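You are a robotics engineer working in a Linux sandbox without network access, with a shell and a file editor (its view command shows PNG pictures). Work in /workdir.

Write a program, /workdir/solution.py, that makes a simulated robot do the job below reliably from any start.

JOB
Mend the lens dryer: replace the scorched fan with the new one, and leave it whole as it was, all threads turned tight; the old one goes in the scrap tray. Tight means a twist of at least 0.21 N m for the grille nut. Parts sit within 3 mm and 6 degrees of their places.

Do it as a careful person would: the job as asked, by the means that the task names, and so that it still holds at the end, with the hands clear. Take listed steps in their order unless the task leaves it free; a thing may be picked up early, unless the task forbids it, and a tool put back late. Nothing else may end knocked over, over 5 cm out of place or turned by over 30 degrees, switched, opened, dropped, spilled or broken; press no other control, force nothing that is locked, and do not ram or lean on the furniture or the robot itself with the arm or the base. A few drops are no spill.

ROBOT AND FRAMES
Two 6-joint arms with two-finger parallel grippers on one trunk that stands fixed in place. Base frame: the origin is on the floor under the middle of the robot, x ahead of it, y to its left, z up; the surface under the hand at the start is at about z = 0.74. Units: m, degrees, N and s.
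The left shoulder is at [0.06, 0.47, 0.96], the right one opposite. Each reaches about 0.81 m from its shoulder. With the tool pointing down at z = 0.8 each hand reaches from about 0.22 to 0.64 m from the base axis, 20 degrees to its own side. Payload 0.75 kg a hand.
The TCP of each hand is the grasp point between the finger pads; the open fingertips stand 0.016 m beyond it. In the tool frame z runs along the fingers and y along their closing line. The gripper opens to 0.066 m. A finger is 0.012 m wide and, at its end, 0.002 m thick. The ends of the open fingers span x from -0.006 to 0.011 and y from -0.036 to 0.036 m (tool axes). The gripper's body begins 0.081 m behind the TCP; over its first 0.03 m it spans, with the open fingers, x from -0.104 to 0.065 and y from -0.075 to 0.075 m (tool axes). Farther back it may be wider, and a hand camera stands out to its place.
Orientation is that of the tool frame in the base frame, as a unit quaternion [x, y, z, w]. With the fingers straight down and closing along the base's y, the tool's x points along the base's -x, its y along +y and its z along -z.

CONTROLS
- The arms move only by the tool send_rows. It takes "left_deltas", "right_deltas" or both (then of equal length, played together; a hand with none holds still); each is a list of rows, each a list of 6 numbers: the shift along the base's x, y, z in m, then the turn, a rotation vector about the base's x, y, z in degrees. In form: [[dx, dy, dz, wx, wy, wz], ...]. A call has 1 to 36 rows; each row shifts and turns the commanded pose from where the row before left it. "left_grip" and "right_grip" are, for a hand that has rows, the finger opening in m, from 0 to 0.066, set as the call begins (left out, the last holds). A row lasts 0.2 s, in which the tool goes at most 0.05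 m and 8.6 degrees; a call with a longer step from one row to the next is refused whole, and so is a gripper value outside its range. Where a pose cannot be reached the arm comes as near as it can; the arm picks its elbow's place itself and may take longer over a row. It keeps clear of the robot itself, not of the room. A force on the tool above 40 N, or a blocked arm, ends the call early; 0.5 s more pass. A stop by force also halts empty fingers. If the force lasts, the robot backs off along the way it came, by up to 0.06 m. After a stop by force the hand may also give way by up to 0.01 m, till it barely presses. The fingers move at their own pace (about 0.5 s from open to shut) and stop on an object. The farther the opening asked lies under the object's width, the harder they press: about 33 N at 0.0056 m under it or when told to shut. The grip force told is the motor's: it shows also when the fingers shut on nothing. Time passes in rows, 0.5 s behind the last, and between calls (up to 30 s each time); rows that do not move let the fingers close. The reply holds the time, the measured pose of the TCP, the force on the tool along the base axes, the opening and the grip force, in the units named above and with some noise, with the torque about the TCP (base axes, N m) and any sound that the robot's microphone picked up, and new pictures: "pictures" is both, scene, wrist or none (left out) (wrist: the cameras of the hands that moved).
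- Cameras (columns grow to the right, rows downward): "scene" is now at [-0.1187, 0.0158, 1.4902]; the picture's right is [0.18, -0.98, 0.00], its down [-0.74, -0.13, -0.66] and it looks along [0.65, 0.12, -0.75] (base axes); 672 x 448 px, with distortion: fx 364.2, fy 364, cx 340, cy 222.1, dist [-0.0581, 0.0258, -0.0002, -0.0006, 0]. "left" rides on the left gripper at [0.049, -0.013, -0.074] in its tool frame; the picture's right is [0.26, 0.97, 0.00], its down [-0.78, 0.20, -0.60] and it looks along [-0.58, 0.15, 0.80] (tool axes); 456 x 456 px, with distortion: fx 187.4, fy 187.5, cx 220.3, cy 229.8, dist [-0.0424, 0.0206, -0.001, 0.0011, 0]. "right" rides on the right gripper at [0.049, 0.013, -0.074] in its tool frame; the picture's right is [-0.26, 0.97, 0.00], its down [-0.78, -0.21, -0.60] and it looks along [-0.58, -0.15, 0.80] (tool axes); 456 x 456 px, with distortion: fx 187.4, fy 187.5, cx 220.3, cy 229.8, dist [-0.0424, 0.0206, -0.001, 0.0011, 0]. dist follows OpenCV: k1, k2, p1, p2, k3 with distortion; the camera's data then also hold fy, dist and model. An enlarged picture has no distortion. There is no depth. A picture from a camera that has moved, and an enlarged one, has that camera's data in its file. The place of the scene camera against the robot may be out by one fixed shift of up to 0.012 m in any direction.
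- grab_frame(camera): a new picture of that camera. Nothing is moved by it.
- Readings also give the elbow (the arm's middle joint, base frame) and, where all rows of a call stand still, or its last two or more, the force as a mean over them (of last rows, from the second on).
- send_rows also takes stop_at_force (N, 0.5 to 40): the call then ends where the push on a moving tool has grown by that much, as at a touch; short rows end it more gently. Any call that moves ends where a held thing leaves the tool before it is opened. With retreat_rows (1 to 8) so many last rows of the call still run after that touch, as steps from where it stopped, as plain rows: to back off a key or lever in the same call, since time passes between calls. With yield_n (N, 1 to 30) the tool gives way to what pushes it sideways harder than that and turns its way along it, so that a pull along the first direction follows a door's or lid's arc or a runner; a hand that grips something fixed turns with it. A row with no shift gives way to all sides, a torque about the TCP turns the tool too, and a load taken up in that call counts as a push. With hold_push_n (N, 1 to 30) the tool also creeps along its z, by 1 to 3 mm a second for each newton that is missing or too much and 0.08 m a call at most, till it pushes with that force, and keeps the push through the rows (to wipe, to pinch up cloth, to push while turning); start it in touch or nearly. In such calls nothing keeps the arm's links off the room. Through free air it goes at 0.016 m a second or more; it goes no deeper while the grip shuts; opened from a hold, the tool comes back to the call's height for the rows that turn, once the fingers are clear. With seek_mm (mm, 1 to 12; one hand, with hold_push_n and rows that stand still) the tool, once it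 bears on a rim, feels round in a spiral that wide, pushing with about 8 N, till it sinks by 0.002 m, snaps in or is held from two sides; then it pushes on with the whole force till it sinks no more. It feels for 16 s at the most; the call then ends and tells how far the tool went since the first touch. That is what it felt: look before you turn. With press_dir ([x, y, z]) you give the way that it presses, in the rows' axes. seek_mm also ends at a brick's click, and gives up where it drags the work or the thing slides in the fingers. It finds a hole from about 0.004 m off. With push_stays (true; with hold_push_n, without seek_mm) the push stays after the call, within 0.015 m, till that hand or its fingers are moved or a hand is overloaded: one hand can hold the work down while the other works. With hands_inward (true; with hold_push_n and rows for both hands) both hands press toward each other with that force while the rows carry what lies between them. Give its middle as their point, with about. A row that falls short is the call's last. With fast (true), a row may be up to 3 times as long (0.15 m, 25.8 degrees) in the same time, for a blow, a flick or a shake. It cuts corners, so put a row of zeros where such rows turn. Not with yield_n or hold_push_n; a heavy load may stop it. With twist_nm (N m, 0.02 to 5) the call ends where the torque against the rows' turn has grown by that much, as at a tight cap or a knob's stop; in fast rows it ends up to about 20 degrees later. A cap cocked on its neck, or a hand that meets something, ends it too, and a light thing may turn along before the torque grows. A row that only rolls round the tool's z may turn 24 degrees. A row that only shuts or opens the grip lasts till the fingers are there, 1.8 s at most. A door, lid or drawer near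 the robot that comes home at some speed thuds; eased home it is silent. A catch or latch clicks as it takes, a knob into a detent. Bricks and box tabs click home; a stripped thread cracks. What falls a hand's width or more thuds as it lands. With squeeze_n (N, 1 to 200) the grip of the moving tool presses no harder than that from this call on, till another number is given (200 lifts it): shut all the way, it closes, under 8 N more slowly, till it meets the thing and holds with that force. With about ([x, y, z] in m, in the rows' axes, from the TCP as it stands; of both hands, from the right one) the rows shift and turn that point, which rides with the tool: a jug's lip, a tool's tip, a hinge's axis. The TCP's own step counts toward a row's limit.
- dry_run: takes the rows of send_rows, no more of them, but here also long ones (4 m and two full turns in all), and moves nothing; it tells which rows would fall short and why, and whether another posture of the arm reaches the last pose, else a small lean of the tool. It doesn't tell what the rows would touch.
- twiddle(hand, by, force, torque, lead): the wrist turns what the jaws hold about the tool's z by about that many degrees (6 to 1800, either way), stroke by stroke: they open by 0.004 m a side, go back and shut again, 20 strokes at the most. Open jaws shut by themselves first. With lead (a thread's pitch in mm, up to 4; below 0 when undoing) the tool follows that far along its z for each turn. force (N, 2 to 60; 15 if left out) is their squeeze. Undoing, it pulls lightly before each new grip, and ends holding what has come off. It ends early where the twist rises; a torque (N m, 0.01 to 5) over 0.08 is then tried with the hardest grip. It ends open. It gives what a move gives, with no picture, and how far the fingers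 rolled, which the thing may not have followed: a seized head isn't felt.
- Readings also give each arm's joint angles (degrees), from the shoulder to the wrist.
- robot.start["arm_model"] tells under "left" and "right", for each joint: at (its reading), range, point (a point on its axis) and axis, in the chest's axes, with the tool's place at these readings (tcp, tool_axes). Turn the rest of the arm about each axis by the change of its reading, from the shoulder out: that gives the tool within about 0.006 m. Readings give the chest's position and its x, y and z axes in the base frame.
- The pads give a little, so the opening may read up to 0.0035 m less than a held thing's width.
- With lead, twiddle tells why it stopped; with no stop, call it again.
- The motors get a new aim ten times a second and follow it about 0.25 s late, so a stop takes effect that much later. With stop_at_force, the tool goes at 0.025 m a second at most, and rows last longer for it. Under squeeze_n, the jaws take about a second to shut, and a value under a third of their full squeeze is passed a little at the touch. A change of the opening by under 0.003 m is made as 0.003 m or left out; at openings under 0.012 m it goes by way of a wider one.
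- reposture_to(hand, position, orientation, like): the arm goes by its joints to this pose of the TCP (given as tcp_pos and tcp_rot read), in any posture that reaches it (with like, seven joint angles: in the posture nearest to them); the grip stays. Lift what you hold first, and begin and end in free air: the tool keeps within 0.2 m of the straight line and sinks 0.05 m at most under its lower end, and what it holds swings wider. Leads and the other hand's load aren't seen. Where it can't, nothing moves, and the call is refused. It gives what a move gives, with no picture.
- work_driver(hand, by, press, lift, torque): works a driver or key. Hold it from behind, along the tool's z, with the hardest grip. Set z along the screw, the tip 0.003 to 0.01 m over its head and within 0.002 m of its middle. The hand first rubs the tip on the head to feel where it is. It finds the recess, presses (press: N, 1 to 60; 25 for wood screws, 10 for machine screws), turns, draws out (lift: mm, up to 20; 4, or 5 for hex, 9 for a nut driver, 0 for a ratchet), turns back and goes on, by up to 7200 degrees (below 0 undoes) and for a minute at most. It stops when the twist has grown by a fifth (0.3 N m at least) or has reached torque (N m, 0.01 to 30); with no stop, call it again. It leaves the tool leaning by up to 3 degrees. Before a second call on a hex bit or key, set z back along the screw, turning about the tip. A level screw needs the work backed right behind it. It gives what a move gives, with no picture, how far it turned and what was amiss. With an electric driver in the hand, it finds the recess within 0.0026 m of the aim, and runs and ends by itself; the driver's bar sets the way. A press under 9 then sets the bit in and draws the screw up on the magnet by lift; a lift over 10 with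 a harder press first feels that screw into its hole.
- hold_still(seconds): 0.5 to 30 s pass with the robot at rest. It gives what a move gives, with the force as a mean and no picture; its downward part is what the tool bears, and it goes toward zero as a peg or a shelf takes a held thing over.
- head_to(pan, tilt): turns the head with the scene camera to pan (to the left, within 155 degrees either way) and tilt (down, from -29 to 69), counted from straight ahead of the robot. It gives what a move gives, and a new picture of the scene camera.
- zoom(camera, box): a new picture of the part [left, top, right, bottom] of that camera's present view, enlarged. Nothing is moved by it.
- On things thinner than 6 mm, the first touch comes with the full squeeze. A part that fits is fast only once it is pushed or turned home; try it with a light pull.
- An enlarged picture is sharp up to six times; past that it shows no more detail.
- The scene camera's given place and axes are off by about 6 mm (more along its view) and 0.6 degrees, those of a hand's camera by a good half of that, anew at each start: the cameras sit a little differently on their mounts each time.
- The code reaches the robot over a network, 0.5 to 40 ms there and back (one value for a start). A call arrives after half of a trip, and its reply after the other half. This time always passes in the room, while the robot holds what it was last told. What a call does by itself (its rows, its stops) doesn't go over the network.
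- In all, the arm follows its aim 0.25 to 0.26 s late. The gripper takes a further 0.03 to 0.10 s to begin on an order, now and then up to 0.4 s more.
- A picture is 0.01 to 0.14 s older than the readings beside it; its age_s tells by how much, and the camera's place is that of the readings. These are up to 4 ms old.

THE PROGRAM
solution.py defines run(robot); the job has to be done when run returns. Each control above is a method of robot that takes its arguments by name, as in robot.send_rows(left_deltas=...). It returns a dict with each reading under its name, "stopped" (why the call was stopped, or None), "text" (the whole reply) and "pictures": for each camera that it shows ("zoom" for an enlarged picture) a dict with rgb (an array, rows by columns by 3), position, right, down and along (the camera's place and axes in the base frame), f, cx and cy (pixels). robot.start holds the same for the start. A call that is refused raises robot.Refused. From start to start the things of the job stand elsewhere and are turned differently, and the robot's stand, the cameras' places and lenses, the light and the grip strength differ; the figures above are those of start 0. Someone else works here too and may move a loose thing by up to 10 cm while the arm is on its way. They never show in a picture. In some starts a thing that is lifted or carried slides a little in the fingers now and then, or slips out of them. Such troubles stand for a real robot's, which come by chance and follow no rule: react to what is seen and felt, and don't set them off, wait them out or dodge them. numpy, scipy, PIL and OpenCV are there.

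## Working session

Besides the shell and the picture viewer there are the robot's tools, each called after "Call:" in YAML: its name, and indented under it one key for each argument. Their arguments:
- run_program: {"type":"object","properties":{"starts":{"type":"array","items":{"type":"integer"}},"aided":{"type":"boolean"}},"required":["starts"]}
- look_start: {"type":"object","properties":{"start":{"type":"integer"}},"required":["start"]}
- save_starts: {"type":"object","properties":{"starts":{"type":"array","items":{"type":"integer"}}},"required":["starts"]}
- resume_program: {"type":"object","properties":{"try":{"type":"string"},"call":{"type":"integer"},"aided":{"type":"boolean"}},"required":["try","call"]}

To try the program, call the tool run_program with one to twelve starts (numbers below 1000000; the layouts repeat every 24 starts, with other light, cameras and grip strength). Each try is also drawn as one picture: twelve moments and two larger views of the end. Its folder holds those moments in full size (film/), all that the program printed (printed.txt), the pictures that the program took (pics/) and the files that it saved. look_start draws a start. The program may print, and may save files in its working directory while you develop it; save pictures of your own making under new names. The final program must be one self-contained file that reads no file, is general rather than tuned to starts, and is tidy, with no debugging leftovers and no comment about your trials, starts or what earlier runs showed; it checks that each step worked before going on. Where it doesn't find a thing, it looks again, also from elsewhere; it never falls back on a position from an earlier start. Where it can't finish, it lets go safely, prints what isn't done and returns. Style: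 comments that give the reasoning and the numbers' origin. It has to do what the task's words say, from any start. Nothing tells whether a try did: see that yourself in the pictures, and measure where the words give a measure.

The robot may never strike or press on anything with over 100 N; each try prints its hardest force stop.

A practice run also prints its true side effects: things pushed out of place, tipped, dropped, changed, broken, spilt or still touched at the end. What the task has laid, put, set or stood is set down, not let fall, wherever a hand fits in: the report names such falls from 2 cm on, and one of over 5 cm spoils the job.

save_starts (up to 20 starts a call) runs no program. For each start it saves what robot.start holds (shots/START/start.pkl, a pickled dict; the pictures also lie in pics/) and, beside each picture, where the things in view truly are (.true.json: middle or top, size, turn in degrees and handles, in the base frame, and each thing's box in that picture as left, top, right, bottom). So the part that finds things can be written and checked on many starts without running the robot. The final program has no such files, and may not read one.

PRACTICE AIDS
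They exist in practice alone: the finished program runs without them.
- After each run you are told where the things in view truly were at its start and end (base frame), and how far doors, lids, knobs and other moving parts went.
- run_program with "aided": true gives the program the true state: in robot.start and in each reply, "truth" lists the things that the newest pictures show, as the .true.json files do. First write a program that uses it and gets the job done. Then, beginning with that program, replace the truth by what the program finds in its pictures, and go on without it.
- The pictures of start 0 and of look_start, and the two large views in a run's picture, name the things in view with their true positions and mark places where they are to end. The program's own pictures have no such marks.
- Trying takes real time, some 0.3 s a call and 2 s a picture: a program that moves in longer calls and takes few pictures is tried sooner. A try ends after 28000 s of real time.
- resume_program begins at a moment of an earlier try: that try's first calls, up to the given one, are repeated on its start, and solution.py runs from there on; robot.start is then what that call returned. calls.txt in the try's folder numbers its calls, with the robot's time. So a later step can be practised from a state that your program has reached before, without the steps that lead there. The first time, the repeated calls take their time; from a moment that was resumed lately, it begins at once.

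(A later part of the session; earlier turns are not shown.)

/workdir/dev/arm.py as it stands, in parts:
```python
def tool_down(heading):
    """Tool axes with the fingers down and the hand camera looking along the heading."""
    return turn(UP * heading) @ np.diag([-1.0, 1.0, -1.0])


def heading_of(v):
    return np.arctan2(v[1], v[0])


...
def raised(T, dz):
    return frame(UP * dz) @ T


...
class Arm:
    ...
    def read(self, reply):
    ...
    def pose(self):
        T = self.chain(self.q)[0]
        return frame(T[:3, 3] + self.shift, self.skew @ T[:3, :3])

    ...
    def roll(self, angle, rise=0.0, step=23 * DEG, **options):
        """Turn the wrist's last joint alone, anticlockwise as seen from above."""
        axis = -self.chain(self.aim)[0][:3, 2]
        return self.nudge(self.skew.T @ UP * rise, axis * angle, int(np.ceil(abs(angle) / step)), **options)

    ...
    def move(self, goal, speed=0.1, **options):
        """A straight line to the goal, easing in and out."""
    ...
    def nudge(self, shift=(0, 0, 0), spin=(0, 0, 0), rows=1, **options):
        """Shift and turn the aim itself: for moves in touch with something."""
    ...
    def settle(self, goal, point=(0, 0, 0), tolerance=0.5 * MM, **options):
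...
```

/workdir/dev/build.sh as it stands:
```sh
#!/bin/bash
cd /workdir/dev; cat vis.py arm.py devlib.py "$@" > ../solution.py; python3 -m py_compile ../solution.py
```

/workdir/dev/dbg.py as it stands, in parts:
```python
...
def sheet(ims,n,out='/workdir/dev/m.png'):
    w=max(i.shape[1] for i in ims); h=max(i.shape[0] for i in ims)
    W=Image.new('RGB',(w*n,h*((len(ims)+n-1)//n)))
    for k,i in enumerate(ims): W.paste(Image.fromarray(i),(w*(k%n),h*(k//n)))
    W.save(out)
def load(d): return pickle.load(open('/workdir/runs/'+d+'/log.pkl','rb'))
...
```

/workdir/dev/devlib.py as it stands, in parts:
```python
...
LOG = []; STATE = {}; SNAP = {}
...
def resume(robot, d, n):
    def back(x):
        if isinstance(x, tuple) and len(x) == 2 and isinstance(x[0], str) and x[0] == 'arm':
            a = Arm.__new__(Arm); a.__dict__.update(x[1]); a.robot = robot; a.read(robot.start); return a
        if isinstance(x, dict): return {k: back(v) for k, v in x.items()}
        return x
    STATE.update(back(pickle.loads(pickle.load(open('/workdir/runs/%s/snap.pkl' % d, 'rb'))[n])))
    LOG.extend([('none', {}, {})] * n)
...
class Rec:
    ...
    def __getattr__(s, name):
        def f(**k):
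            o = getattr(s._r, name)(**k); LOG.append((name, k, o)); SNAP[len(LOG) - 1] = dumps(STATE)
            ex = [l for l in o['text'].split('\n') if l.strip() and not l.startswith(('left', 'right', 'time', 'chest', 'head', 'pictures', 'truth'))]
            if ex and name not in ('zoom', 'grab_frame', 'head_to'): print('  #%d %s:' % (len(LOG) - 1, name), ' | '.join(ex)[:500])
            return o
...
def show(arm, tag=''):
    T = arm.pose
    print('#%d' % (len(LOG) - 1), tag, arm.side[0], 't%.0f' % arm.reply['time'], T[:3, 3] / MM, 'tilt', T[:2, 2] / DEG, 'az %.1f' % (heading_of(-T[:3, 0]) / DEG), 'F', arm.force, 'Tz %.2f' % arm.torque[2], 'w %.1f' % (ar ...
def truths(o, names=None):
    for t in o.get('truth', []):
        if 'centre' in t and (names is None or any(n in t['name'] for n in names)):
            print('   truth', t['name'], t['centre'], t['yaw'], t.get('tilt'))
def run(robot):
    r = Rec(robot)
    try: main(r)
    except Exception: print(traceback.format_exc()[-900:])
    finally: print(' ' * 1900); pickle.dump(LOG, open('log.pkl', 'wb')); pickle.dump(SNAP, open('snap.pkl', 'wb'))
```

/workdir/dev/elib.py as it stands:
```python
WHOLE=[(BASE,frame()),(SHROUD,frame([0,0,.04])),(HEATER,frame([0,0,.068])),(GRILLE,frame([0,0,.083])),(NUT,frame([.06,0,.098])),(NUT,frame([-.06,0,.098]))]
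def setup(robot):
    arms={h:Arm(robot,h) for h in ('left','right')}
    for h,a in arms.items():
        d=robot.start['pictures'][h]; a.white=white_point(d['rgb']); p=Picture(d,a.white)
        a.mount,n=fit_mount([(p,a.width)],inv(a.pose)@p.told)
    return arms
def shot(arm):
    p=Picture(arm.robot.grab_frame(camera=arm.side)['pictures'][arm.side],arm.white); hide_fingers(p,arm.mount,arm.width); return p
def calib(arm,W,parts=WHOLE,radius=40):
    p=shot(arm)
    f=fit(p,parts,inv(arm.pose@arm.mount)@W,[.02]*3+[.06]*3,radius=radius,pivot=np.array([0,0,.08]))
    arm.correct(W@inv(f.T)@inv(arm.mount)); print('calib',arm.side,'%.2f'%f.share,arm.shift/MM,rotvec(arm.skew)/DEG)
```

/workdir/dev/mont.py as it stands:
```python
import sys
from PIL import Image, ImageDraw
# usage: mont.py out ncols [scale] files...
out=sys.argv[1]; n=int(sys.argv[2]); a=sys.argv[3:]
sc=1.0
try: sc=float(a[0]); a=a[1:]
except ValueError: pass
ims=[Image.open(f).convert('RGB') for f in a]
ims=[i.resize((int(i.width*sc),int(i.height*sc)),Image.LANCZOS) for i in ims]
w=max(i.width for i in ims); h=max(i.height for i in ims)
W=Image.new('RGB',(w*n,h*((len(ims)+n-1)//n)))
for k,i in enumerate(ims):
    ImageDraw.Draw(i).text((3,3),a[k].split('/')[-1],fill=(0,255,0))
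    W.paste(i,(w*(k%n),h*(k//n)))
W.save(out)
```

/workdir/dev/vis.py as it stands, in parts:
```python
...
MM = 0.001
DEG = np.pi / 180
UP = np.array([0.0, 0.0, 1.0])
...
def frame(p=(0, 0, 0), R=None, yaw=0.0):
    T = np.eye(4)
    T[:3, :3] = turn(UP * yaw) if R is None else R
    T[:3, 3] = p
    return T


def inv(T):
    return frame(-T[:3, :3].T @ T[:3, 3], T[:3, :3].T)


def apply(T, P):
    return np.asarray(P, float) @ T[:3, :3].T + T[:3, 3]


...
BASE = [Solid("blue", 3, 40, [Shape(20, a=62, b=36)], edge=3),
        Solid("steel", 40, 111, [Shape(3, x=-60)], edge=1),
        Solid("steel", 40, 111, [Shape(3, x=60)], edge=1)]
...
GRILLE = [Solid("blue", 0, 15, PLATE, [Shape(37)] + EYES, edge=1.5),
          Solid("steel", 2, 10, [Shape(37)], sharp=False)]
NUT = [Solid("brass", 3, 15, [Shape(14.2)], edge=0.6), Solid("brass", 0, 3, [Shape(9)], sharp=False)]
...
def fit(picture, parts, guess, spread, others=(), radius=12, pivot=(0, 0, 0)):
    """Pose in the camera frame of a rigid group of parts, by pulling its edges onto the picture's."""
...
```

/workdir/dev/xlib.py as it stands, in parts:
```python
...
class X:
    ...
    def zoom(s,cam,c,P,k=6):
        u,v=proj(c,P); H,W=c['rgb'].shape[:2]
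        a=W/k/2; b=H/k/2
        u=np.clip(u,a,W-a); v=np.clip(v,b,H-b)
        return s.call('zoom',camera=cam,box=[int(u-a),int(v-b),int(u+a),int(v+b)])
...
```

```bash
cd /workdir; grep -v "0.352, -0.047" runs/011_start5/printed.txt | cut -c1-190 | head -70
```

```text
#0  l t0 [ 347.1  233.2 1088.3] tilt [-0.9  0.7] az -0.0 F [0.1 0.7 0.4] Tz 0.00 w 66.1 lead [ 0.0 -0.0 -0.0 -0.0  0.0  0.0]
#1 anchored l t1 [ 347.1  233.2 1088.4] tilt [-0.9  0.7] az -0.0 F [ 2.1 -1.3 -0.3] Tz -0.01 w 66.1 lead [-0.0 -0.0  0.0 -0.0 -0.1 -0.0]
#1  r t0 [347.0 -55.9 999.9] tilt [-0.7 -1.1] az 0.4 F [-0.2 -0.9 -0.7] Tz 0.01 w 66.1 lead [ 0.0  0.0 -0.0  0.0  0.0  0.0]
#2 anchored r t2 [ 347.4  -55.6 1000.1] tilt [-0.6 -0.9] az 0.4 F [4.5 7.2 2.8] Tz -0.03 w 66.1 lead [ 0.0  0.0  0.0 -0.0  0.1  0.0]
#3  r t4 [ 299.0 -381.9 1000.9] tilt [0.4 0.2] az 19.8 F [6.0 2.5 1.7] Tz -0.07 w 66.1 lead [ 0.0  0.0 -0.0  0.1  0.2 -0.1]
calib left 0.67 [2.9 7.8 2.2] [0.4 3.4 1.5]
calib left 0.75 [3.2 8.8 1.1] [1.1 2.8 1.5]
#10  l t16 [327.9  71.6 857.3] tilt [-0.2 -0.0] az 143.9 F [-4.6  6.6  0.3] Tz -0.02 w 41.9 lead [ 0.1  0.9 -0.6 -0.3  0.2  0.5]
#12 turned l t20 [327.9  71.0 857.7] tilt [-0.0  0.4] az 103.1 F [-3.8  4.6 -0.7] Tz -0.10 w 27.9 lead [-0.1  0.6 -0.3  0.0 -0.1  1.0]
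#14 back l t24 [329.2  70.0 857.9] tilt [0.2 0.0] az 144.9 F [-0.5 -0.7 -0.1] Tz 0.07 w 41.9 lead [-0.0  0.6 -0.2  0.1  0.2 -0.8]
#19 turned l t31 [328.2  71.4 858.2] tilt [-0.2  0.5] az 103.2 F [-1.3  2.5  1.0] Tz -0.08 w 27.7 lead [ 0.0  0.5 -0.1  0.1 -0.2  1.0]
#21 back l t35 [328.7  71.5 858.8] tilt [-0.2  0.5] az 144.8 F [-1.4  2.2  0.5] Tz 0.09 w 41.8 lead [ 0.1  0.5 -0.0  0.2 -0.3 -0.6]
#25 turned l t41 [328.3  70.0 859.4] tilt [-0.0  0.3] az 103.1 F [-0.7  1.7 -0.4] Tz -0.11 w 26.6 lead [-0.1  0.4  0.1  0.0  0.0  0.6]
#27 back l t45 [329.1  69.1 859.7] tilt [0.2 0.1] az 144.5 F [ 3.0 -3.9  0.7] Tz 0.07 w 41.6 lead [-0.1  0.4  0.1  0.1  0.2 -0.8]
#32 turned l t52 [328.1  71.6 859.5] tilt [-0.3  0.7] az 103.4 F [ 0.4 -0.6 -0.9] Tz -0.10 w 25.9 lead [ 0.0  0.3  0.1  0.0 -0.1  1.0]
#34 back l t56 [328.3  71.7 859.9] tilt [-0.3  0.7] az 145.2 F [-1.0  0.7 -0.8] Tz 0.08 w 41.9 lead [ 0.0  0.4  0.1  0.0 -0.1 -0.7]
#38 turned l t62 [328.3  71.5 860.7] tilt [-0.4  0.6] az 103.7 F [-0.3  0.3 -1.2] Tz -0.11 w 25.9 lead [ 0.1  0.3  0.1  0.1 -0.4  0.4]
#39 pulled l t63 [326.7  73.0 860.8] tilt [-0.7  1.1] az 103.9 F [  1.3   0.8 -13.2] Tz -0.06 w 25.9 lead [ 0.0 -0.4 -0.6  0.1  0.5 -0.0]
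   truth dryer base [0.339, 0.014, 0.795] -78.0 0
   truth grille nut [0.327, 0.073, 0.85] 83.0 0
   truth grille nut [0.351, -0.045, 0.845] -78.0 0
#42 back l t68 [327.8  70.5 860.8] tilt [-0.4  0.4] az 144.7 F [ 0.5 -2.2 -1.5] Tz 0.07 w 41.9 lead [ 0.0  0.4  0.1 -0.0 -0.2 -0.7]
#45 turned l t73 [327.1  70.2 861.0] tilt [-0.1  0.5] az 102.1 F [ 0.7 -0.6 -4.2] Tz -0.11 w 25.9 lead [-0.2  0.4 -0.0 -0.0  0.0  1.0]
#46 pulled l t74 [324.7  73.9 861.0] tilt [-0.9  1.5] az 102.6 F [ -1.9   2.4 -13.5] Tz -0.03 w 25.9 lead [-0.2 -0.4 -0.8 -0.1  0.2  0.4]
   truth dryer base [0.337, 0.018, 0.796] -78.0 0
   truth grille nut [0.324, 0.076, 0.851] 37.0 0
   truth grille nut [0.35, -0.041, 0.845] -78.0 0
#49 back l t79 [328.2  70.6 861.2] tilt [-0.0  0.5] az 143.7 F [-0.2 -0.6 -0.2] Tz 0.05 w 41.9 lead [-0.1  0.4 -0.0  0.0  0.1 -0.6]
  #51 send_rows: stopped in row 5 (left hand): the held thing left the tool; the commanded pose is now the measured one
#51 turned l t82 [343.7  83.0 861.5] tilt [0.6 1.5] az -119.4 F [0.3 0.8 0.1] Tz 0.07 w 0.0 lead [ 0.0 -0.0 -0.0 -0.0  0.0  0.0]
#52 pulled l t83 [342.3  86.1 862.3] tilt [0.1 2.4] az -119.6 F [ 0.5  0.8 -4.7] Tz 0.07 w 0.0 lead [ 0.0 -0.7 -0.7  0.1  0.3  0.1]
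   truth dryer base [0.336, 0.018, 0.795] -77.0 0
   truth grille nut [0.322, 0.076, 0.851] -9.0 0
   truth grille nut [0.35, -0.041, 0.845] -77.0 0
                                                                                                                                                                                              
```

```bash
cd /workdir/dev; cat >> elib.py <<'EOF'
def level(T): return frame([T[0,3],T[1,3],0.74],yaw=heading_of(T[:3,0]))
def locate(arm,W,parts=WHOLE,radius=20,others=(),p=None):
    p=p or shot(arm); cam=arm.pose@arm.mount
    f=fit(p,parts,inv(cam)@W,[.02,.02,.003,.01,.01,.1],[(s,inv(cam)@T) for s,T in others],radius=radius,pivot=np.array([0,0,.08]))
    return cam@f.T,f,p
EOF
cat > e7.py <<'EOF'
def note(*a): pass
def main(robot):
    resume(robot,'011_start5',34); L,R,W=STATE['L'],STATE['R'],STATE['W']
    rise=0.0036
    for i in range(9):
        parts=WHOLE[:5]+[(NUT,frame([-.06,0,.098+rise]))]
        V,f,p=locate(L,W,parts); W=STATE['W']=level(V)
        cam=L.pose@L.mount
        g=fit(p,[(NUT,frame())],inv(cam)@V@parts[5][1],[.003,.003,.004,.02,.02,.001],[(s,f.T@T) for s,T in parts[:5]],radius=8)
        print('share %.2f %.2f'%(f.share,g.share),'nut in base',(inv(f.T)@g.T)[:3,3]/MM,'in tool',(L.mount@g.T)[:3,3]/MM)
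        P=(cam@g.T)[:3,3].copy(); P[2]=0.74+.098+rise+.019
        G=frame(P,tool_down(heading_of(P-L.shoulder)-160*DEG))
        L.settle(G,tolerance=.001)
        L.nudge(rows=1,grip=0)
        if L.roll(320*DEG,0.0009,pictures='wrist'): break
        show(L,'turned'); truths(L.reply,['nut']); rise+=.00089
        z=max(t['centre'][2] for t in L.reply['truth'] if 'nut' in t['name'])
        L.nudge(grip=0.042)
        L.roll(-320*DEG,pictures='wrist'); truths(L.reply,['nut'])
        if max(t['centre'][2] for t in L.reply['truth'] if 'nut' in t['name'])<0.8455+rise-0.002: break
EOF
./build.sh elib.py e7.py
```

```text
(no output)
```

Call:
resume_program:
  try: "011_start5"
  call: 34
  aided: true

```text
start 5: the program ran to its end; ended at 103 s after 30 calls; force stops 0; side effects: none; picture: runs/012_start5/film.png
truly, at the start (base frame, m): dryer base middle [0.34, 0.012, 0.795], turned -79.0 degrees; new fan middle [0.401, -0.159, 0.752], turned 111.0 degrees; fan shroud middle [0.34, 0.012, 0.794], turned -79.0 degrees; heater plate middle [0.34, 0.012, 0.815], turned -79.0 degrees; top grille middle [0.34, 0.012, 0.83], turned -79.0 degrees; grille nut middle [0.328, 0.071, 0.845], turned -79.0 degrees; grille nut middle [0.352, -0.047, 0.845], turned -79.0 degrees; scrap top [0.497, 0.39, 0.744], turned -90.0 degrees; leaflet middle [0.65, 0.039, 0.873], turned -99.0 degrees; scrap tray middle [0.497, 0.39, 0.752], turned -90.0 degrees
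truly, at the end (base frame, m): dryer base middle [0.34, 0.012, 0.795], turned -78.0 degrees; new fan middle [0.401, -0.159, 0.752], turned 111.0 degrees; fan shroud middle [0.34, 0.012, 0.794], turned -78.0 degrees; heater plate middle [0.34, 0.012, 0.815], turned -78.0 degrees; top grille middle [0.34, 0.012, 0.83], turned -78.0 degrees; grille nut middle [0.328, 0.071, 0.851], turned -95.0 degrees; grille nut middle [0.352, -0.047, 0.845], turned -78.0 degrees; scrap top [0.497, 0.39, 0.744], turned -90.0 degrees; leaflet middle [0.65, 0.039, 0.873], turned -99.0 degrees; yellow show sunglasses left temple middle [0.37, -0.621, 0.767], turned to -0.0 degrees (shut 88.0, open 0.0); scrap tray middle [0.497, 0.39, 0.752], turned -90.0 degrees; show sunglasses middle [0.297, -0.69, 0.762], turned -90.0 degrees; season sign middle [0.492, -0.69, 0.767], turned -90.0 degrees; small mirror middle [0.542, -0.69, 0.784], turned -90.0 degrees
truly, parts that move: yellow show sunglasses left temple turns from 88 (shut) to 0 (open) degrees: -0 at the start, -0 to -0 on the way, -0 at the end
le nut [0.328, 0.071, 0.852] -51.0 1
   truth grille nut [0.352, -0.047, 0.845] -78.0 0
   truth grille nut [0.328, 0.071, 0.851] -51.0 0
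   truth grille nut [0.352, -0.047, 0.845] -78.0 0
share 0.81 0.92 nut in base [-60.3  -0.5 104.4] in tool [ 0.2 -0.2 20.4]
#62 turned l t99 [328.3  70.8 865.1] tilt [-0.6  0.5] az 102.7 F [ 2.4 -3.0 -0.6] Tz -0.07 w 26.3 lead [ 0.1  0.3  0.4 -0.0 -0.5  0.6]
   truth grille nut [0.328, 0.071, 0.852] -95.0 2
   truth grille nut [0.352, -0.047, 0.845] -78.0 0
   truth grille nut [0.328, 0.071, 0.851] -95.0 0
   truth grille nut [0.352, -0.047, 0.845] -78.0 0
```

```bash
cd /workdir; grep -v "0.352, -0.047" runs/012*/printed.txt | cut -c1-190 | head -70
```

```text
share 0.78 0.90 nut in base [-60.1  -0.1 101.4] in tool [ 0.2  0.6 18.5]
#41 turned l t63 [328.4  70.1 860.6] tilt [-0.2  0.2] az 103.0 F [-0.7 -0.8  0.4] Tz -0.10 w 25.9 lead [ 0.0  0.4  0.0 -0.0  0.1  1.0]
   truth grille nut [0.328, 0.071, 0.85] 82.0 0
   truth grille nut [0.328, 0.071, 0.85] 82.0 0
share 0.80 0.92 nut in base [-60.1  -0.1 102.4] in tool [-0.1  0.6 18.8]
#47 turned l t73 [328.2  71.2 861.4] tilt [-0.4  0.5] az 102.3 F [ 1.5 -0.9 -0.4] Tz -0.11 w 25.9 lead [ 0.1  0.3  0.1  0.1 -0.2  0.9]
   truth grille nut [0.328, 0.071, 0.851] 36.0 0
   truth grille nut [0.328, 0.071, 0.851] 37.0 0
share 0.76 0.88 nut in base [-60.1  -0.1 103.3] in tool [ 0.9  0.2 18.6]
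#52 turned l t82 [328.1  71.4 862.2] tilt [-0.6  0.5] az 102.5 F [ 2.0 -1.5  0.1] Tz -0.07 w 25.9 lead [ 0.2  0.3  0.1 -0.0 -0.3  0.8]
   truth grille nut [0.328, 0.07, 0.852] -8.0 1
   truth grille nut [0.328, 0.071, 0.851] -8.0 0
share 0.80 0.89 nut in base [-60.1  -0.2 104.0] in tool [ 0.7  0.3 19.0]
#57 turned l t90 [327.8  71.8 863.7] tilt [-0.6  0.8] az 102.3 F [-1.0  3.3 -1.1] Tz -0.09 w 26.1 lead [ 0.1  0.3  0.3  0.1 -0.7  0.9]
   truth grille nut [0.328, 0.071, 0.852] -51.0 1
   truth grille nut [0.328, 0.071, 0.851] -51.0 0
share 0.81 0.92 nut in base [-60.3  -0.5 104.4] in tool [ 0.2 -0.2 20.4]
#62 turned l t99 [328.3  70.8 865.1] tilt [-0.6  0.5] az 102.7 F [ 2.4 -3.0 -0.6] Tz -0.07 w 26.3 lead [ 0.1  0.3  0.4 -0.0 -0.5  0.6]
   truth grille nut [0.328, 0.071, 0.852] -95.0 2
   truth grille nut [0.328, 0.071, 0.851] -95.0 0
                                                                                                                                                                                              
```

```bash
cd /workdir/dev; sed -i "s/print(' ' \* 1900); pickle/print('.' * 1900); pickle/" devlib.py; cat >> elib.py <<'EOF'
def putdown(A,xy,az,zt):
    T=frame([*xy,zt],tool_down(az)); top=A.pose[2,3]
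    A.move(frame([*xy,top],tool_down(az))); A.move(raised(T,.015)); A.move(raised(T,-.003),.02); show(A,'down')
    A.nudge(grip=A.width+.016); A.move(frame([*xy,top],tool_down(az)),pictures='wrist')
def unscrew(A,W,sx,rest):
    rise=0
    for i in range(7):
        parts=rest+[(NUT,frame([sx,0,.098+rise]))]
        V,f,p=locate(A,W,parts); W=STATE['W']=level(V)
        P=apply(V,[sx,0,.098+rise+.0195])
        G=frame(P,tool_down(heading_of(P-A.shoulder)-162*DEG))
        if i==0: A.move(raised(G,.02),grip=.042); A.move(G,.03)
        A.settle(G,tolerance=.001)
        A.nudge(rows=1,grip=0)
        if A.roll(324*DEG,0.0009): break
        show(A,'turned %.2f'%f.share); rise+=.0009
        if i<6: A.nudge(grip=0.042); A.roll(-324*DEG)
    return W
EOF
cat > e8.py <<'EOF'
def note(*a): pass
def main(robot):
    resume(robot,'012_start5',62); L,R,W=STATE['L'],STATE['R'],STATE['W']
    L.move(raised(L.pose,.04),.03); show(L,'lifted'); L.roll(-160*DEG)
    putdown(L,(.3,.2),-50*DEG,.74+.0205)
    L.move(frame([0.3,0.38,1.0],tool_down(-20*DEG)),0.2)
    P=apply(W,[.06,0,.098+.02]); az=heading_of(P-R.shoulder)
    R.move(frame(P+UP*.05,tool_down(az+50*DEG)),0.15); calib(R,W,WHOLE[:5])
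    R.move(frame(P+UP*.025,tool_down(az))); calib(R,W,WHOLE[:5])
    W=unscrew(R,W,.06,WHOLE[:4])
    R.move(raised(R.pose,.04),.03); show(R,'lifted'); R.roll(-160*DEG)
    putdown(R,(.3,-.17),50*DEG,.74+.0195)
    R.move(frame([0.3,-0.38,1.0],tool_down(20*DEG)),0.2)
    G=frame(apply(W,[-.057,0,.083+.019]),tool_down(heading_of(W[:3,0])))
    L.move(raised(G,.05),.15,grip=.04); L.move(raised(G,.025)); calib(L,W,WHOLE[:4]); L.settle(raised(G,.025),tolerance=.001); show(L)
    robot.zoom(camera='left',box=[150,130,302,282])
    robot.zoom(camera='scene',box=[290,170,402,245])
EOF
./build.sh elib.py e8.py
```

```text
(no output)
```

Call:
resume_program:
  try: "012_start5"
  call: 62
  aided: true

```text
start 5: the program ran to its end; ended at 234 s after 78 calls; force stops 1, the hardest at 40 N; side effects: none; picture: runs/013_start5/film.png
truly, at the start (base frame, m): dryer base middle [0.34, 0.012, 0.795], turned -79.0 degrees; new fan middle [0.401, -0.159, 0.752], turned 111.0 degrees; fan shroud middle [0.34, 0.012, 0.794], turned -79.0 degrees; heater plate middle [0.34, 0.012, 0.815], turned -79.0 degrees; top grille middle [0.34, 0.012, 0.83], turned -79.0 degrees; grille nut middle [0.328, 0.071, 0.845], turned -79.0 degrees; grille nut middle [0.352, -0.047, 0.845], turned -79.0 degrees; scrap top [0.497, 0.39, 0.744], turned -90.0 degrees; leaflet middle [0.65, 0.039, 0.873], turned -99.0 degrees; scrap tray middle [0.497, 0.39, 0.752], turned -90.0 degrees
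truly, at the end (base frame, m): dryer base middle [0.348, -0.044, 0.795], turned -94.0 degrees; new fan middle [0.401, -0.159, 0.752], turned 111.0 degrees; fan shroud middle [0.348, -0.044, 0.794], turned -94.0 degrees; heater plate middle [0.348, -0.044, 0.815], turned -94.0 degrees; top grille middle [0.348, -0.044, 0.83], turned -94.0 degrees; grille nut middle [0.301, 0.201, 0.747], turned 113.0 degrees; grille nut middle [0.344, -0.103, 0.851], turned -46.0 degrees; scrap top [0.497, 0.39, 0.744], turned -90.0 degrees; leaflet middle [0.65, 0.039, 0.873], turned -99.0 degrees; yellow show sunglasses left temple middle [0.37, -0.621, 0.767], turned to -0.0 degrees (shut 88.0, open 0.0); show sunglasses middle [0.297, -0.69, 0.762], turned -90.0 degrees; scrap tray middle [0.497, 0.39, 0.752], turned -90.0 degrees; season sign middle [0.492, -0.69, 0.767], turned -90.0 degrees; small mirror middle [0.542, -0.69, 0.784], turned -90.0 degrees
truly, parts that move: yellow show sunglasses left temple turns from 88 (shut) to 0 (open) degrees: -0 at the start, -0 to -0 on the way, -0 at the end
tilt [0.9 0.8] az 49.8 F [-0.8  0.5  1.9] Tz -0.06 w 0.0 lead [-0.2  0.4  0.3 -0.0  0.2  0.0]
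  #132 send_rows: stops so far: 1, the hardest at 40 N
  #133 send_rows: stops so far: 1, the hardest at 40 N
  #134 send_rows: stops so far: 1, the hardest at 40 N
  #135 send_rows: stops so far: 1, the hardest at 40 N
  #136 send_rows: stops so far: 1, the hardest at 40 N
calib left 0.68 [ 0.8 38.7  2.0] [0.5 3.1 8.8]
  #138 send_rows: stops so far: 1, the hardest at 40 N
#138  l t234 [351.6  43.0 867.5] tilt [0.4 0.0] az -87.1 F [-5.3 10.2 -0.6] Tz 0.04 w 39.1 lead [ 0.0  1.4 -0.7  0.2 -0.1 -0.5]
.......................................................................................................................................................................................................................................................................................................................................................................................................................................................................................................................................................................................................................................................................................................................................................................................................................................................................................................................................................................................................................................................................................................................................................................................................................................................................................................................................................................................................................................................................................................................................................................................................................................................................................................................................................................................................................................................................................................................................................................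.....
```

```bash
cd /workdir; cat runs/013*/printed.txt | cut -c1-190 | head -70; tail -3 runs/013*/calls.txt; python3 dev/mont.py dev/m.png 2 runs/013*/pics/*zoom.png
```

```text
#63 lifted l t101 [328.7  70.4 905.8] tilt [-0.7  0.6] az 102.8 F [-0.4  0.1 -5.5] Tz 0.09 w 26.1 lead [ 0.1 -0.5  0.0  0.1 -0.8 -0.1]
#67 down l t109 [300.3 201.4 760.8] tilt [ 0.0 -0.1] az -50.0 F [0.8 0.7 7.0] Tz -0.07 w 26.1 lead [ 0.5  1.5  0.5 -0.2 -1.0  0.9]
calib right 0.85 [-4.1  3.5  0.9] [ 0.5 -0.7 -4.6]
calib right 0.98 [-3.7  3.2  0.9] [ 0.7 -0.8 -4.6]
#80 turned 0.98 r t133 [349.9 -46.5 858.1] tilt [ 0.0 -0.3] az -143.3 F [-3.5 -4.9  0.3] Tz -0.08 w 25.9 lead [ 0.1  0.8  0.2  0.1  0.4 -0.9]
#86 turned 0.79 r t143 [351.1 -45.8 857.5] tilt [ 0.3 -0.2] az -143.9 F [3.9 4.6 2.1] Tz -0.07 w 25.9 lead [ 0.1  0.6  0.2 -0.0  0.3 -0.9]
#99 turned 0.73 r t165 [327.2 -10.1 862.1] tilt [-1.6  0.7] az -140.3 F [-2.8 -3.2 -2.4] Tz -0.07 w 0.0 lead [-0.1  0.1 -0.4 -0.0 -0.2 -0.9]
#109 turned 0.28 r t182 [369.4 -40.5 867.4] tilt [-0.1  0.5] az -144.1 F [ 1.8  1.3 -0.3] Tz -0.08 w 0.0 lead [ 0.1  0.7 -0.1  0.0  0.0 -0.7]
#116 turned 0.62 r t195 [360.4 -74.1 861.9] tilt [-0.8  0.6] az -146.2 F [ 0.1  1.6 -2.5] Tz -0.10 w 26.1 lead [ 0.0 -0.2 -0.1 -0.1 -0.1 -0.7]
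#121 turned 0.83 r t204 [360.0 -74.2 863.8] tilt [-0.8  0.7] az -146.3 F [ 1.0  2.5 -5.9] Tz -0.09 w 25.9 lead [ 0.0  0.0 -0.2 -0.1 -0.2 -0.8]
#126 turned 0.85 r t213 [360.5 -73.9 866.0] tilt [-0.6  0.7] az -146.3 F [ 3.8  5.3 -1.0] Tz -0.05 w 25.9 lead [-0.0  0.1 -0.1  0.0 -0.1 -0.9]
#127 lifted r t215 [353.2 -80.1 878.6] tilt [-3.2 -2.2] az -145.4 F [  3.6   5.7 -22.1] Tz 0.02 w 26.3 lead [-0.2 -2.9 -1.4 -0.0 -0.3  0.2]
  #129 send_rows: stops so far: 1, the hardest at 40 N | stopped in row 4 (right hand): the force on the tool passed its limit at 40 N (the readings are from after the stop); the commanded p
  #130 send_rows: stops so far: 1, the hardest at 40 N | stopped in row 8 (right hand): the held thing left the tool; the commanded pose is now the measured one
  #131 send_rows: stops so far: 1, the hardest at 40 N
#131 down r t223 [ 303.4 -165.7  762.1] tilt [0.9 0.8] az 49.8 F [-0.8  0.5  1.9] Tz -0.06 w 0.0 lead [-0.2  0.4  0.3 -0.0  0.2  0.0]
  #132 send_rows: stops so far: 1, the hardest at 40 N
  #133 send_rows: stops so far: 1, the hardest at 40 N
  #134 send_rows: stops so far: 1, the hardest at 40 N
  #135 send_rows: stops so far: 1, the hardest at 40 N
  #136 send_rows: stops so far: 1, the hardest at 40 N
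calib left 0.68 [ 0.8 38.7  2.0] [0.5 3.1 8.8]
  #138 send_rows: stops so far: 1, the hardest at 40 N
#138  l t234 [351.6  43.0 867.5] tilt [0.4 0.0] az -87.1 F [-5.3 10.2 -0.6] Tz 0.04 w 39.1 lead [ 0.0  1.4 -0.7  0.2 -0.1 -0.5]
..............................................................................................................................................................................................
138 234.4 s send_rows
139 234.4 s zoom
140 234.4 s zoom
```

View /workdir/dev/m.png

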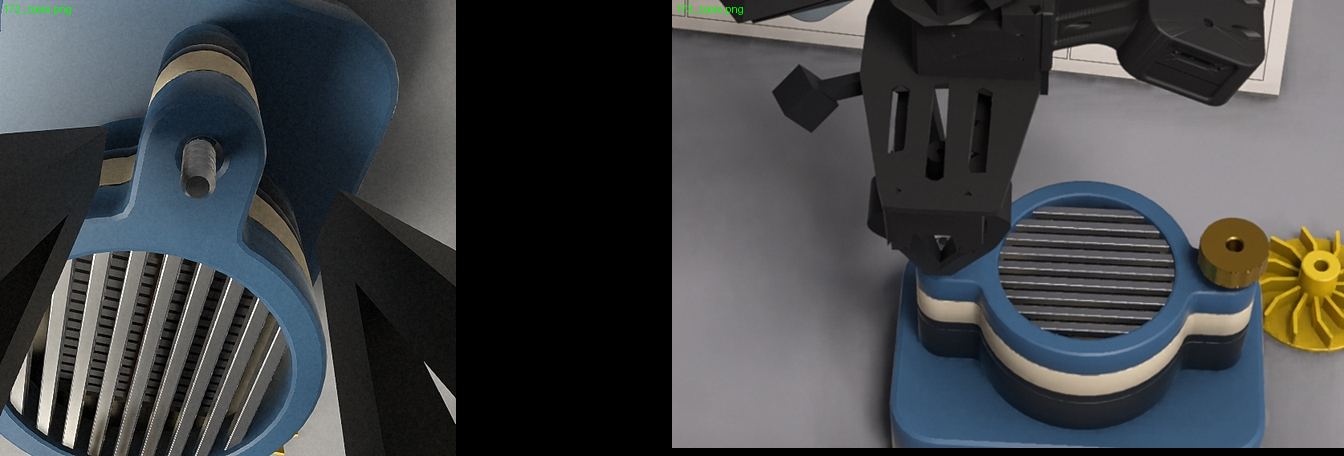

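```bash
cd /workdir/dev; sed -i "s/print('.' \* 1900); pickle/pickle/; s/'pictures', 'truth'))/'pictures', 'truth', 'stops so far'))/" devlib.py; python3 - <<'EOF'
s=open('devlib.py').read()
s=s.replace("    r = Rec(robot)\n","    r = Rec(robot); sys.stdout = open('out.txt', 'w', buffering=1)\n")
open('devlib.py','w').write(s)
from dbg import *
L=load('013_start5')
ims=[]
for i,(n,k,o) in enumerate(L):
    if n=='grab_frame' and 80<i<112:
        print(i,[(t['centre'],t['yaw']) for t in o['truth'] if t['name']=='dryer base']); ims.append(o['pictures']['right']['rgb'])
sheet(ims[:3],3)
EOF
```

```text
83 [([0.34, 0.012, 0.795], -78.0)]
89 [([0.359, 0.022, 0.795], -77.0)]
102 [([0.352, 0.003, 0.795], -66.0)]
```

View /workdir/dev/m.png

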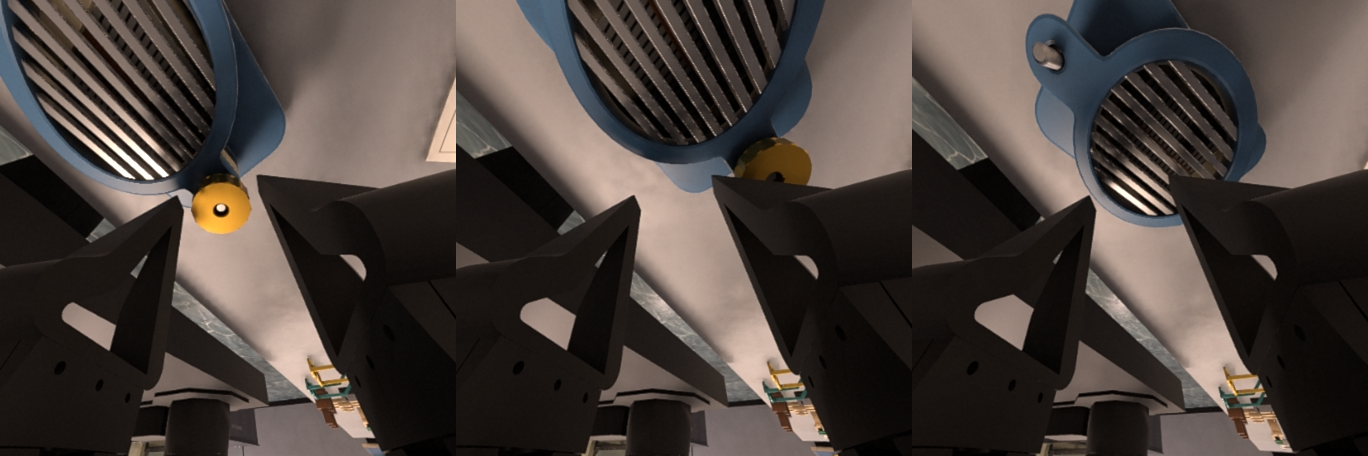

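```bash
cd /workdir/dev; cat > calls.py <<'EOF'
import sys,glob; from dbg import *
np.set_printoptions(precision=1,suppress=True,linewidth=200)
d=glob.glob('/workdir/runs/'+sys.argv[1]+'*')[0].split('/')[-1]; L=load(d)
for i in range(int(sys.argv[2]),min(len(L),int(sys.argv[3])+1)):
    n,k,o=L[i]
    hs=[h for h in ('left','right') if h+'_deltas' in k or k.get('hand')==h or k.get('camera')==h]
    if not hs: print(i,n,{a:b for a,b in k.items()}); continue
    for h in hs:
        r=np.array(k.get(h+'_deltas',np.zeros((0,6))))
        if h+'_tcp_pos' not in o: print(i,n,h[0]); continue
        print(i,n[:4],h[0],'t%.1f'%o['time'],len(r),r.sum(0)*[1000,1000,1000,1,1,1],{a[-4:]:b for a,b in k.items() if 'deltas' not in a and a not in('camera','position','orientation','like','hand')} or '',np.array(o[h+'_tcp_pos'])*1000,'F',o[h+'_contact_force'],'T',o[h+'_torque'],'w%.1f'%(o[h+'_width']*1000),'q6',o[h+'_joint angles'][6],o['stopped'] or '')
EOF
python3 calls.py 013 76 90
```

```text
76 send r t125.7 25 [  -1.8    6.2   -1.1    0.3    0.  -161.5] {'grip': 0.042} [354.9 -48.7 877.9] F [-2.0, -2.3, 1.0] T [-0.06, 0.01, 0.09] w41.9 q6 156.6 
77 send r t127.3 5 [ -1.5  -2.6 -23.4  -0.5   0.4  -0.1]  [355.2 -48.5 857.9] F [1.0, 0.6, 2.9] T [-0.02, 0.1, 0.04] w41.9 q6 157.1 
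78 send r t128.0 1 [-0.5 -1.3  0.  -0.4  0.1  0.4]  [354.  -49.2 857.2] F [1.1, 2.2, 1.0] T [0.04, -0.08, -0.06] w41.9 q6 156.8 
79 send r t129.4 1 [0. 0. 0. 0. 0. 0.] {'grip': 0.0} [353.7 -49.8 856.6] F [-1.0, -1.6, 2.7] T [0.18, 0.08, 0.05] w26.3 q6 156.8 
80 send r t132.9 15 [  0.    0.    0.9   2.2   2.6 324. ]  [353.6 -49.8 857.3] F [-3.5, -4.9, 0.3] T [0.27, -0.06, -0.08] w25.9 q6 -166.3 
81 send r t133.8 1 [0. 0. 0. 0. 0. 0.] {'grip': 0.042} [353.5 -50.6 857.1] F [-1.5, -2.0, 0.7] T [0.08, -0.02, -0.08] w41.9 q6 -166.9 
82 send r t137.4 15 [   0.     0.     0.    -2.2   -2.6 -324. ]  [352.4 -50.7 856.4] F [2.5, 2.1, 0.6] T [-0.03, 0.06, 0.01] w41.9 q6 156.1 
83 grab_frame r
84 send r t138.2 1 [ 1.7  0.6 -0.   0.2 -0.5 -0.7]  [353.6 -50.2 856. ] F [1.7, 1.7, 0.9] T [-0.02, 0.09, 0.07] w41.9 q6 157.3 
85 send r t139.5 1 [0. 0. 0. 0. 0. 0.] {'grip': 0.0} [353.7 -50.2 855.9] F [-0.7, -1.7, 1.1] T [-0.06, -0.09, -0.01] w27.2 q6 157.3 
86 send r t143.1 15 [  0.    0.    0.9  -0.5   1.5 324. ]  [354.9 -49.  856.7] F [3.9, 4.6, 2.1] T [-0.16, 0.07, -0.07] w25.9 q6 -165.6 
87 send r t144.0 1 [0. 0. 0. 0. 0. 0.] {'grip': 0.042} [353.6 -50.9 856.6] F [-2.0, -2.0, -0.2] T [0.08, -0.03, -0.09] w41.9 q6 -166.3 
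88 send r t147.5 15 [   0.     0.     0.     0.5   -1.5 -324. ]  [329.6 -36.7 854.8] F [-8.5, 2.1, 0.1] T [-0.01, -0.01, 0.26] w40.9 q6 156.6 
89 grab_frame r
90 send r t149.9 9 [43.8 -4.3  4.5  0.3 -0.9 -3.7]  [358.4 -25.8 864.6] F [-14.9, -3.0, 2.7] T [0.03, -0.06, 0.22] w40.7 q6 157.1 
```

```bash
cd /workdir/dev; python3 - <<'EOF'
s=open('elib.py').read()
s=s.replace("P=apply(V,[sx,0,.098+rise+.0195])","P=apply(V,[sx,0,.098+rise*.6+.024])").replace("grip=0.042","grip=0.05").replace("grip=.042","grip=.05")
s=s.replace("A.nudge(rows=1,grip=0)\n","A.nudge(rows=1,grip=0); assert A.width>.02\n")
open('elib.py','w').write(s)
EOF
cat > e8.py <<'EOF'
def note(*a): pass
def main(robot):
    resume(robot,'013_start5',75); L,R,W=STATE['L'],STATE['R'],STATE['W']
    W=unscrew(R,W,.06,WHOLE[:4])
    R.move(raised(R.pose,.04),.03); show(R,'lifted'); assert R.force[2]>-10; R.roll(-160*DEG)
    putdown(R,(.3,-.17),50*DEG,.74+.0215)
    for A,xy,az in ((R,(.3,-.25),40),(L,(.38,.17),-40)):
        A.move(frame([*xy,.9],tool_down(az*DEG)),.15); A.move(frame([*xy,.768],tool_down(az*DEG))); show(A,'over')
        for i in range(8): A.nudge(-UP*.003); show(A)
        A.nudge(UP*.05,rows=3);  A.move(frame([*xy,.92],tool_down(az*DEG)))
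    R.move(frame([0.3,-0.38,1.0],tool_down(20*DEG)),0.2)
    G=frame(apply(W,[-.057,0,.083+.019]),tool_down(heading_of(W[:3,0])))
    L.move(raised(G,.05),.15,grip=.04); L.move(raised(G,.03)); calib(L,W,WHOLE[:4]); L.settle(raised(G,.03),tolerance=.001); show(L)
    robot.zoom(camera='left',box=[150,130,302,282])
    robot.zoom(camera='scene',box=[290,170,402,245])
EOF
./build.sh elib.py e8.py
```

```text
(no output)
```

Call:
resume_program:
  try: "013_start5"
  call: 75
  aided: true

```text
start 5: the program ran to its end; ended at 244 s after 89 calls; force stops 1, the hardest at 41 N; side effects: none; picture: runs/014_start5/film.png
truly, at the start (base frame, m): dryer base middle [0.34, 0.012, 0.795], turned -79.0 degrees; new fan middle [0.401, -0.159, 0.752], turned 111.0 degrees; fan shroud middle [0.34, 0.012, 0.794], turned -79.0 degrees; heater plate middle [0.34, 0.012, 0.815], turned -79.0 degrees; top grille middle [0.34, 0.012, 0.83], turned -79.0 degrees; grille nut middle [0.328, 0.071, 0.845], turned -79.0 degrees; grille nut middle [0.352, -0.047, 0.845], turned -79.0 degrees; scrap top [0.497, 0.39, 0.744], turned -90.0 degrees; leaflet middle [0.65, 0.039, 0.873], turned -99.0 degrees; scrap tray middle [0.497, 0.39, 0.752], turned -90.0 degrees
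truly, at the end (base frame, m): dryer base middle [0.339, 0.011, 0.795], turned -79.0 degrees; new fan middle [0.401, -0.159, 0.752], turned 111.0 degrees; fan shroud middle [0.339, 0.011, 0.794], turned -79.0 degrees; heater plate middle [0.339, 0.011, 0.815], turned -79.0 degrees; top grille middle [0.339, 0.011, 0.83], turned -79.0 degrees; grille nut middle [0.301, 0.201, 0.747], turned 113.0 degrees; grille nut middle [0.301, -0.17, 0.747], turned 165.0 degrees; scrap top [0.497, 0.39, 0.744], turned -90.0 degrees; leaflet middle [0.65, 0.039, 0.873], turned -99.0 degrees; yellow show sunglasses left temple middle [0.37, -0.621, 0.767], turned to -0.0 degrees (shut 88.0, open 0.0); scrap tray middle [0.497, 0.39, 0.752], turned -90.0 degrees; show sunglasses middle [0.297, -0.69, 0.762], turned -90.0 degrees; season sign middle [0.492, -0.69, 0.767], turned -90.0 degrees; small mirror middle [0.542, -0.69, 0.784], turned -90.0 degrees; yellow show sunglasses right temple middle [0.373, -0.759, 0.767], turned to 0.0 degrees (shut 88.0, open 0.0)
truly, parts that move: yellow show sunglasses left temple turns from 88 (shut) to 0 (open) degrees: -0 at the start, -0 to -0 on the way, -0 at the end; yellow show sunglasses right temple turns from 88 (shut) to 0 (open) degrees: 0 at the start, 0 to 0 on the way, 0 at the end
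```

```bash
cd /workdir; cat runs/014*/out.txt | cut -c1-190 | head -70; tail -3 runs/014*/calls.txt
```

```text
#81 turned 0.99 r t132 [349.1 -47.4 861.3] tilt [-0.1 -0.5] az -143.2 F [0.6 1.7 4.4] Tz -0.10 w 25.9 lead [-0.1  0.8  0.1 -0.1  0.2 -0.9]
#89 turned 0.74 r t144 [349.9 -46.6 863.3] tilt [ 0.3 -0.2] az -142.5 F [-0.4 -0.2 -2.8] Tz -0.08 w 25.9 lead [ 0.2 -0.4 -0.4  0.2  0.2 -0.7]
#97 turned 0.81 r t155 [350.4 -46.0 867.0] tilt [ 0.4 -0.1] az -143.1 F [ 0.8  1.3 -1.9] Tz -0.10 w 25.9 lead [ 0.1 -0.2 -0.2  0.1  0.4 -0.9]
#104 turned 0.75 r t166 [349.9 -46.8 864.6] tilt [0.2 0.3] az -143.5 F [0.5 2.9 0.1] Tz -0.08 w 26.1 lead [-0.3  0.1  0.1 -0.1  0.2 -0.6]
#111 turned 0.80 r t177 [349.3 -47.5 866.4] tilt [-0.3  0.4] az -143.0 F [-1.1  0.1 -4.1] Tz -0.07 w 26.1 lead [-0.1  0.1  0.2 -0.1  0.0 -0.8]
#117 turned 0.81 r t187 [349.0 -47.8 866.7] tilt [-0.5  0.4] az -143.9 F [ 1.2  2.4 -0.2] Tz -0.06 w 25.9 lead [-0.0  0.1  0.1  0.0 -0.1 -0.8]
#122 turned 0.77 r t196 [349.3 -47.9 868.5] tilt [-0.5  0.4] az -143.9 F [ 4.6  7.3 -1.3] Tz -0.07 w 25.9 lead [-0.0  0.1  0.2  0.0 -0.3 -0.8]
#123 lifted r t198 [349.7 -48.4 909.7] tilt [-0.4  0.2] az -143.4 F [ 0.8  0.3 -4.2] Tz 0.05 w 25.9 lead [-0.0 -0.3 -0.2  0.2 -0.4 -0.0]
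#127 down r t206 [ 298.0 -170.3  764.6] tilt [-0.2 -0.0] az 49.8 F [-6.8 -4.5  9.4] Tz -0.06 w 25.9 lead [-0.4  2.1 -0.2 -0.1 -1.5 -0.3]
#131 over r t213 [ 298.1 -250.2  768.3] tilt [0.1 0.2] az 39.6 F [1.6 0.8 2.7] Tz 0.01 w 41.9 lead [ 0.2  1.4  0.2 -0.3 -0.7  0.2]
#132  r t214 [ 297.9 -250.3  765.6] tilt [0.0 0.2] az 39.6 F [1.4 0.3 3.4] Tz 0.00 w 41.9 lead [ 0.2  1.5  0.2 -0.4 -0.7  0.2]
#133  r t214 [ 297.7 -250.5  761.7] tilt [-0.0  0.1] az 39.6 F [ 0.9 -0.3  3.2] Tz -0.01 w 41.9 lead [ 0.2  1.3  0.2 -0.3 -0.7  0.2]
#134  r t215 [ 296.7 -251.1  758.7] tilt [-0.2 -0.0] az 39.6 F [-0.2 -1.7  2.5] Tz 0.00 w 41.9 lead [ 0.1  1.4  0.1 -0.3 -0.9  0.1]
#135  r t216 [ 296.7 -251.0  757.2] tilt [-0.2 -0.0] az 39.6 F [-1.6 -2.9 10.3] Tz 0.06 w 41.9 lead [ 0.1  1.6  0.1 -0.3 -1.1  0.1]
#136  r t217 [ 296.8 -250.9  757.1] tilt [-0.2 -0.0] az 39.6 F [-3.4 -5.3 20.4] Tz 0.02 w 41.8 lead [ 0.1  2.1  0.1 -0.3 -1.6  0.1]
#137  r t217 [ 296.8 -250.9  757.1] tilt [-0.2 -0.0] az 39.5 F [-6.3 -6.5 29.4] Tz 0.08 w 41.8 lead [ 0.1  2.7  0.1 -0.4 -2.1  0.1]
  #138 send_rows: stopped in row 1 (right hand): the force on the tool passed its limit at 41 N (the readings are from after the stop); the commanded pose is now the measured one
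#138  r t218 [ 296.3 -251.4  757.3] tilt [-0.4 -0.2] az 39.6 F [-0.7 -1.5  0.3] Tz -0.03 w 41.9 lead [ 0.0 -0.0 -0.0  0.0 -0.0  0.0]
#139  r t219 [ 296.6 -251.1  757.1] tilt [-0.3 -0.1] az 39.6 F [-2.9 -2.4  8.4] Tz 0.00 w 41.9 lead [ 0.0  0.5  0.0  0.0 -0.4 -0.0]
#143 over l t227 [379.9 169.8 770.6] tilt [ 0.2 -0.1] az -40.9 F [ 1.1 -0.2  2.5] Tz -0.07 w 42.1 lead [ 0.3  1.4  0.2 -0.0 -0.6  0.8]
#144  l t228 [379.9 169.7 767.4] tilt [ 0.3 -0.1] az -40.9 F [ 2.5 -1.0  4.0] Tz -0.01 w 42.1 lead [ 0.2  1.4  0.2  0.0 -0.5  0.8]
#145  l t228 [379.7 169.5 764.1] tilt [ 0.3 -0.1] az -41.0 F [2.3 0.4 3.7] Tz -0.04 w 42.1 lead [ 0.2  1.4  0.2 -0.0 -0.4  0.8]
#146  l t229 [379.2 170.1 761.2] tilt [0.1 0.0] az -41.0 F [-0.1  0.4  2.3] Tz -0.06 w 42.1 lead [ 0.2  1.4  0.2 -0.0 -0.7  0.8]
#147  l t230 [379.4 169.7 758.7] tilt [ 0.2 -0.1] az -41.0 F [ 0.5 -0.7  2.4] Tz -0.03 w 42.1 lead [ 0.2  1.5  0.2 -0.0 -0.6  0.8]
#148  l t231 [379.3 169.9 756.6] tilt [0.2 0.0] az -41.0 F [-0.3  1.0  4.7] Tz -0.01 w 42.1 lead [ 0.2  1.6  0.2 -0.0 -0.8  0.8]
#149  l t231 [379.7 169.8 756.5] tilt [ 0.3 -0.0] az -40.4 F [-1.1  2.1 13.4] Tz 0.08 w 42.1 lead [ 0.2  2.0  0.1  0.0 -1.0  0.2]
#150  l t232 [379.8 169.8 756.5] tilt [ 0.3 -0.0] az -40.3 F [-3.8  4.4 17.9] Tz 0.10 w 42.1 lead [ 0.2  2.4  0.1  0.0 -1.4  0.1]
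#151  l t233 [379.9 169.8 756.4] tilt [0.4 0.0] az -40.2 F [-6.1  6.4 22.8] Tz 0.11 w 42.1 lead [ 0.2  2.8  0.1  0.2 -1.8 -0.1]
calib left 0.79 [3.5 9.7 1.6] [0.7 3.2 0.7]
#162  l t244 [328.4  68.0 869.6] tilt [0.0 0.2] az -80.7 F [ 0.8 -0.7  1.2] Tz 0.06 w 39.1 lead [ 0.2  0.7  0.9  0.2 -0.9  0.1]
162 244.5 s send_rows
163 244.5 s zoom
164 244.5 s zoom
```

```bash
cd /workdir/dev; cat >> elib.py <<'EOF'
def held(A,parts,H,tag='',others=()):
    p=shot(A); cam=A.pose@A.mount
    f=fit(p,parts,inv(A.mount)@H,[.003]*3+[.06]*3,[(s,inv(cam)@T) for s,T in others],radius=12,pivot=inv(H)[:3,3])
    T=cam@f.T
    print('#%d'%(len(LOG)-1),tag,'held %.2f'%f.share,T[:3,3]/MM,'pitch %.1f roll %.1f yaw %.1f'%(T[2,0]/DEG,T[2,1]/DEG,heading_of(T[:3,0])/DEG),[(t['name'][:7],t['centre'],t['yaw'],t['tilt']) for t in LOG[-1][2].get('truth',[]) if t['name'] in ('top grille','fan shroud','heater plate')])
    return A.mount@f.T
EOF
cat > e9.py <<'EOF'
def note(*a): pass
def main(robot):
    resume(robot,'014_start5',164); L,R,W=STATE['L'],STATE['R'],STATE['W']
    G=frame(apply(W,[-.055,0,.083+.0195]),tool_down(heading_of(W[:3,0])))
    L.move(G,.03); L.settle(G,tolerance=.001); L.nudge(grip=0); show(L,'shut')
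    H=inv(L.pose)@W@WHOLE[3][1]; others=[(s,W@T) for s,T in WHOLE[:3]]; P0=L.pose
    for dz in (.006,.012,.03):
        L.move(raised(P0,dz),.02); show(L); H=held(L,[(GRILLE,frame())],H,others=others)
    robot.zoom(camera='scene',box=[290,170,402,245])
    L.read(robot.hold_still(seconds=15)); H=held(L,[(GRILLE,frame())],H,others=others)
    for dz in (.017,.008,-.002):
        L.move(raised(P0,dz),.02); show(L); H=held(L,[(GRILLE,frame())],H,others=others)
    L.nudge(grip=.042)
    G=frame(apply(W,[-.060,0,.040+.0195+.012]),tool_down(heading_of(W[:3,0])))
    for dz in (.02,.01,0):
        L.move(raised(G,dz),.02); show(L,'going down')
    L.settle(G,tolerance=.001); L.nudge(grip=0); show(L,'shut')
    H=inv(L.pose)@W; others=[(BASE,W)]; P0=L.pose
    for dz in (.006,.02,.04,.06,.085):
        L.move(raised(P0,dz),.02); show(L); H=held(L,WHOLE[1:4],H,others=others)
    robot.zoom(camera='scene',box=[270,140,420,240])
    L.read(robot.hold_still(seconds=15)); H=held(L,WHOLE[1:4],H,others=others)
EOF
./build.sh elib.py e9.py
```

```text
(no output)
```

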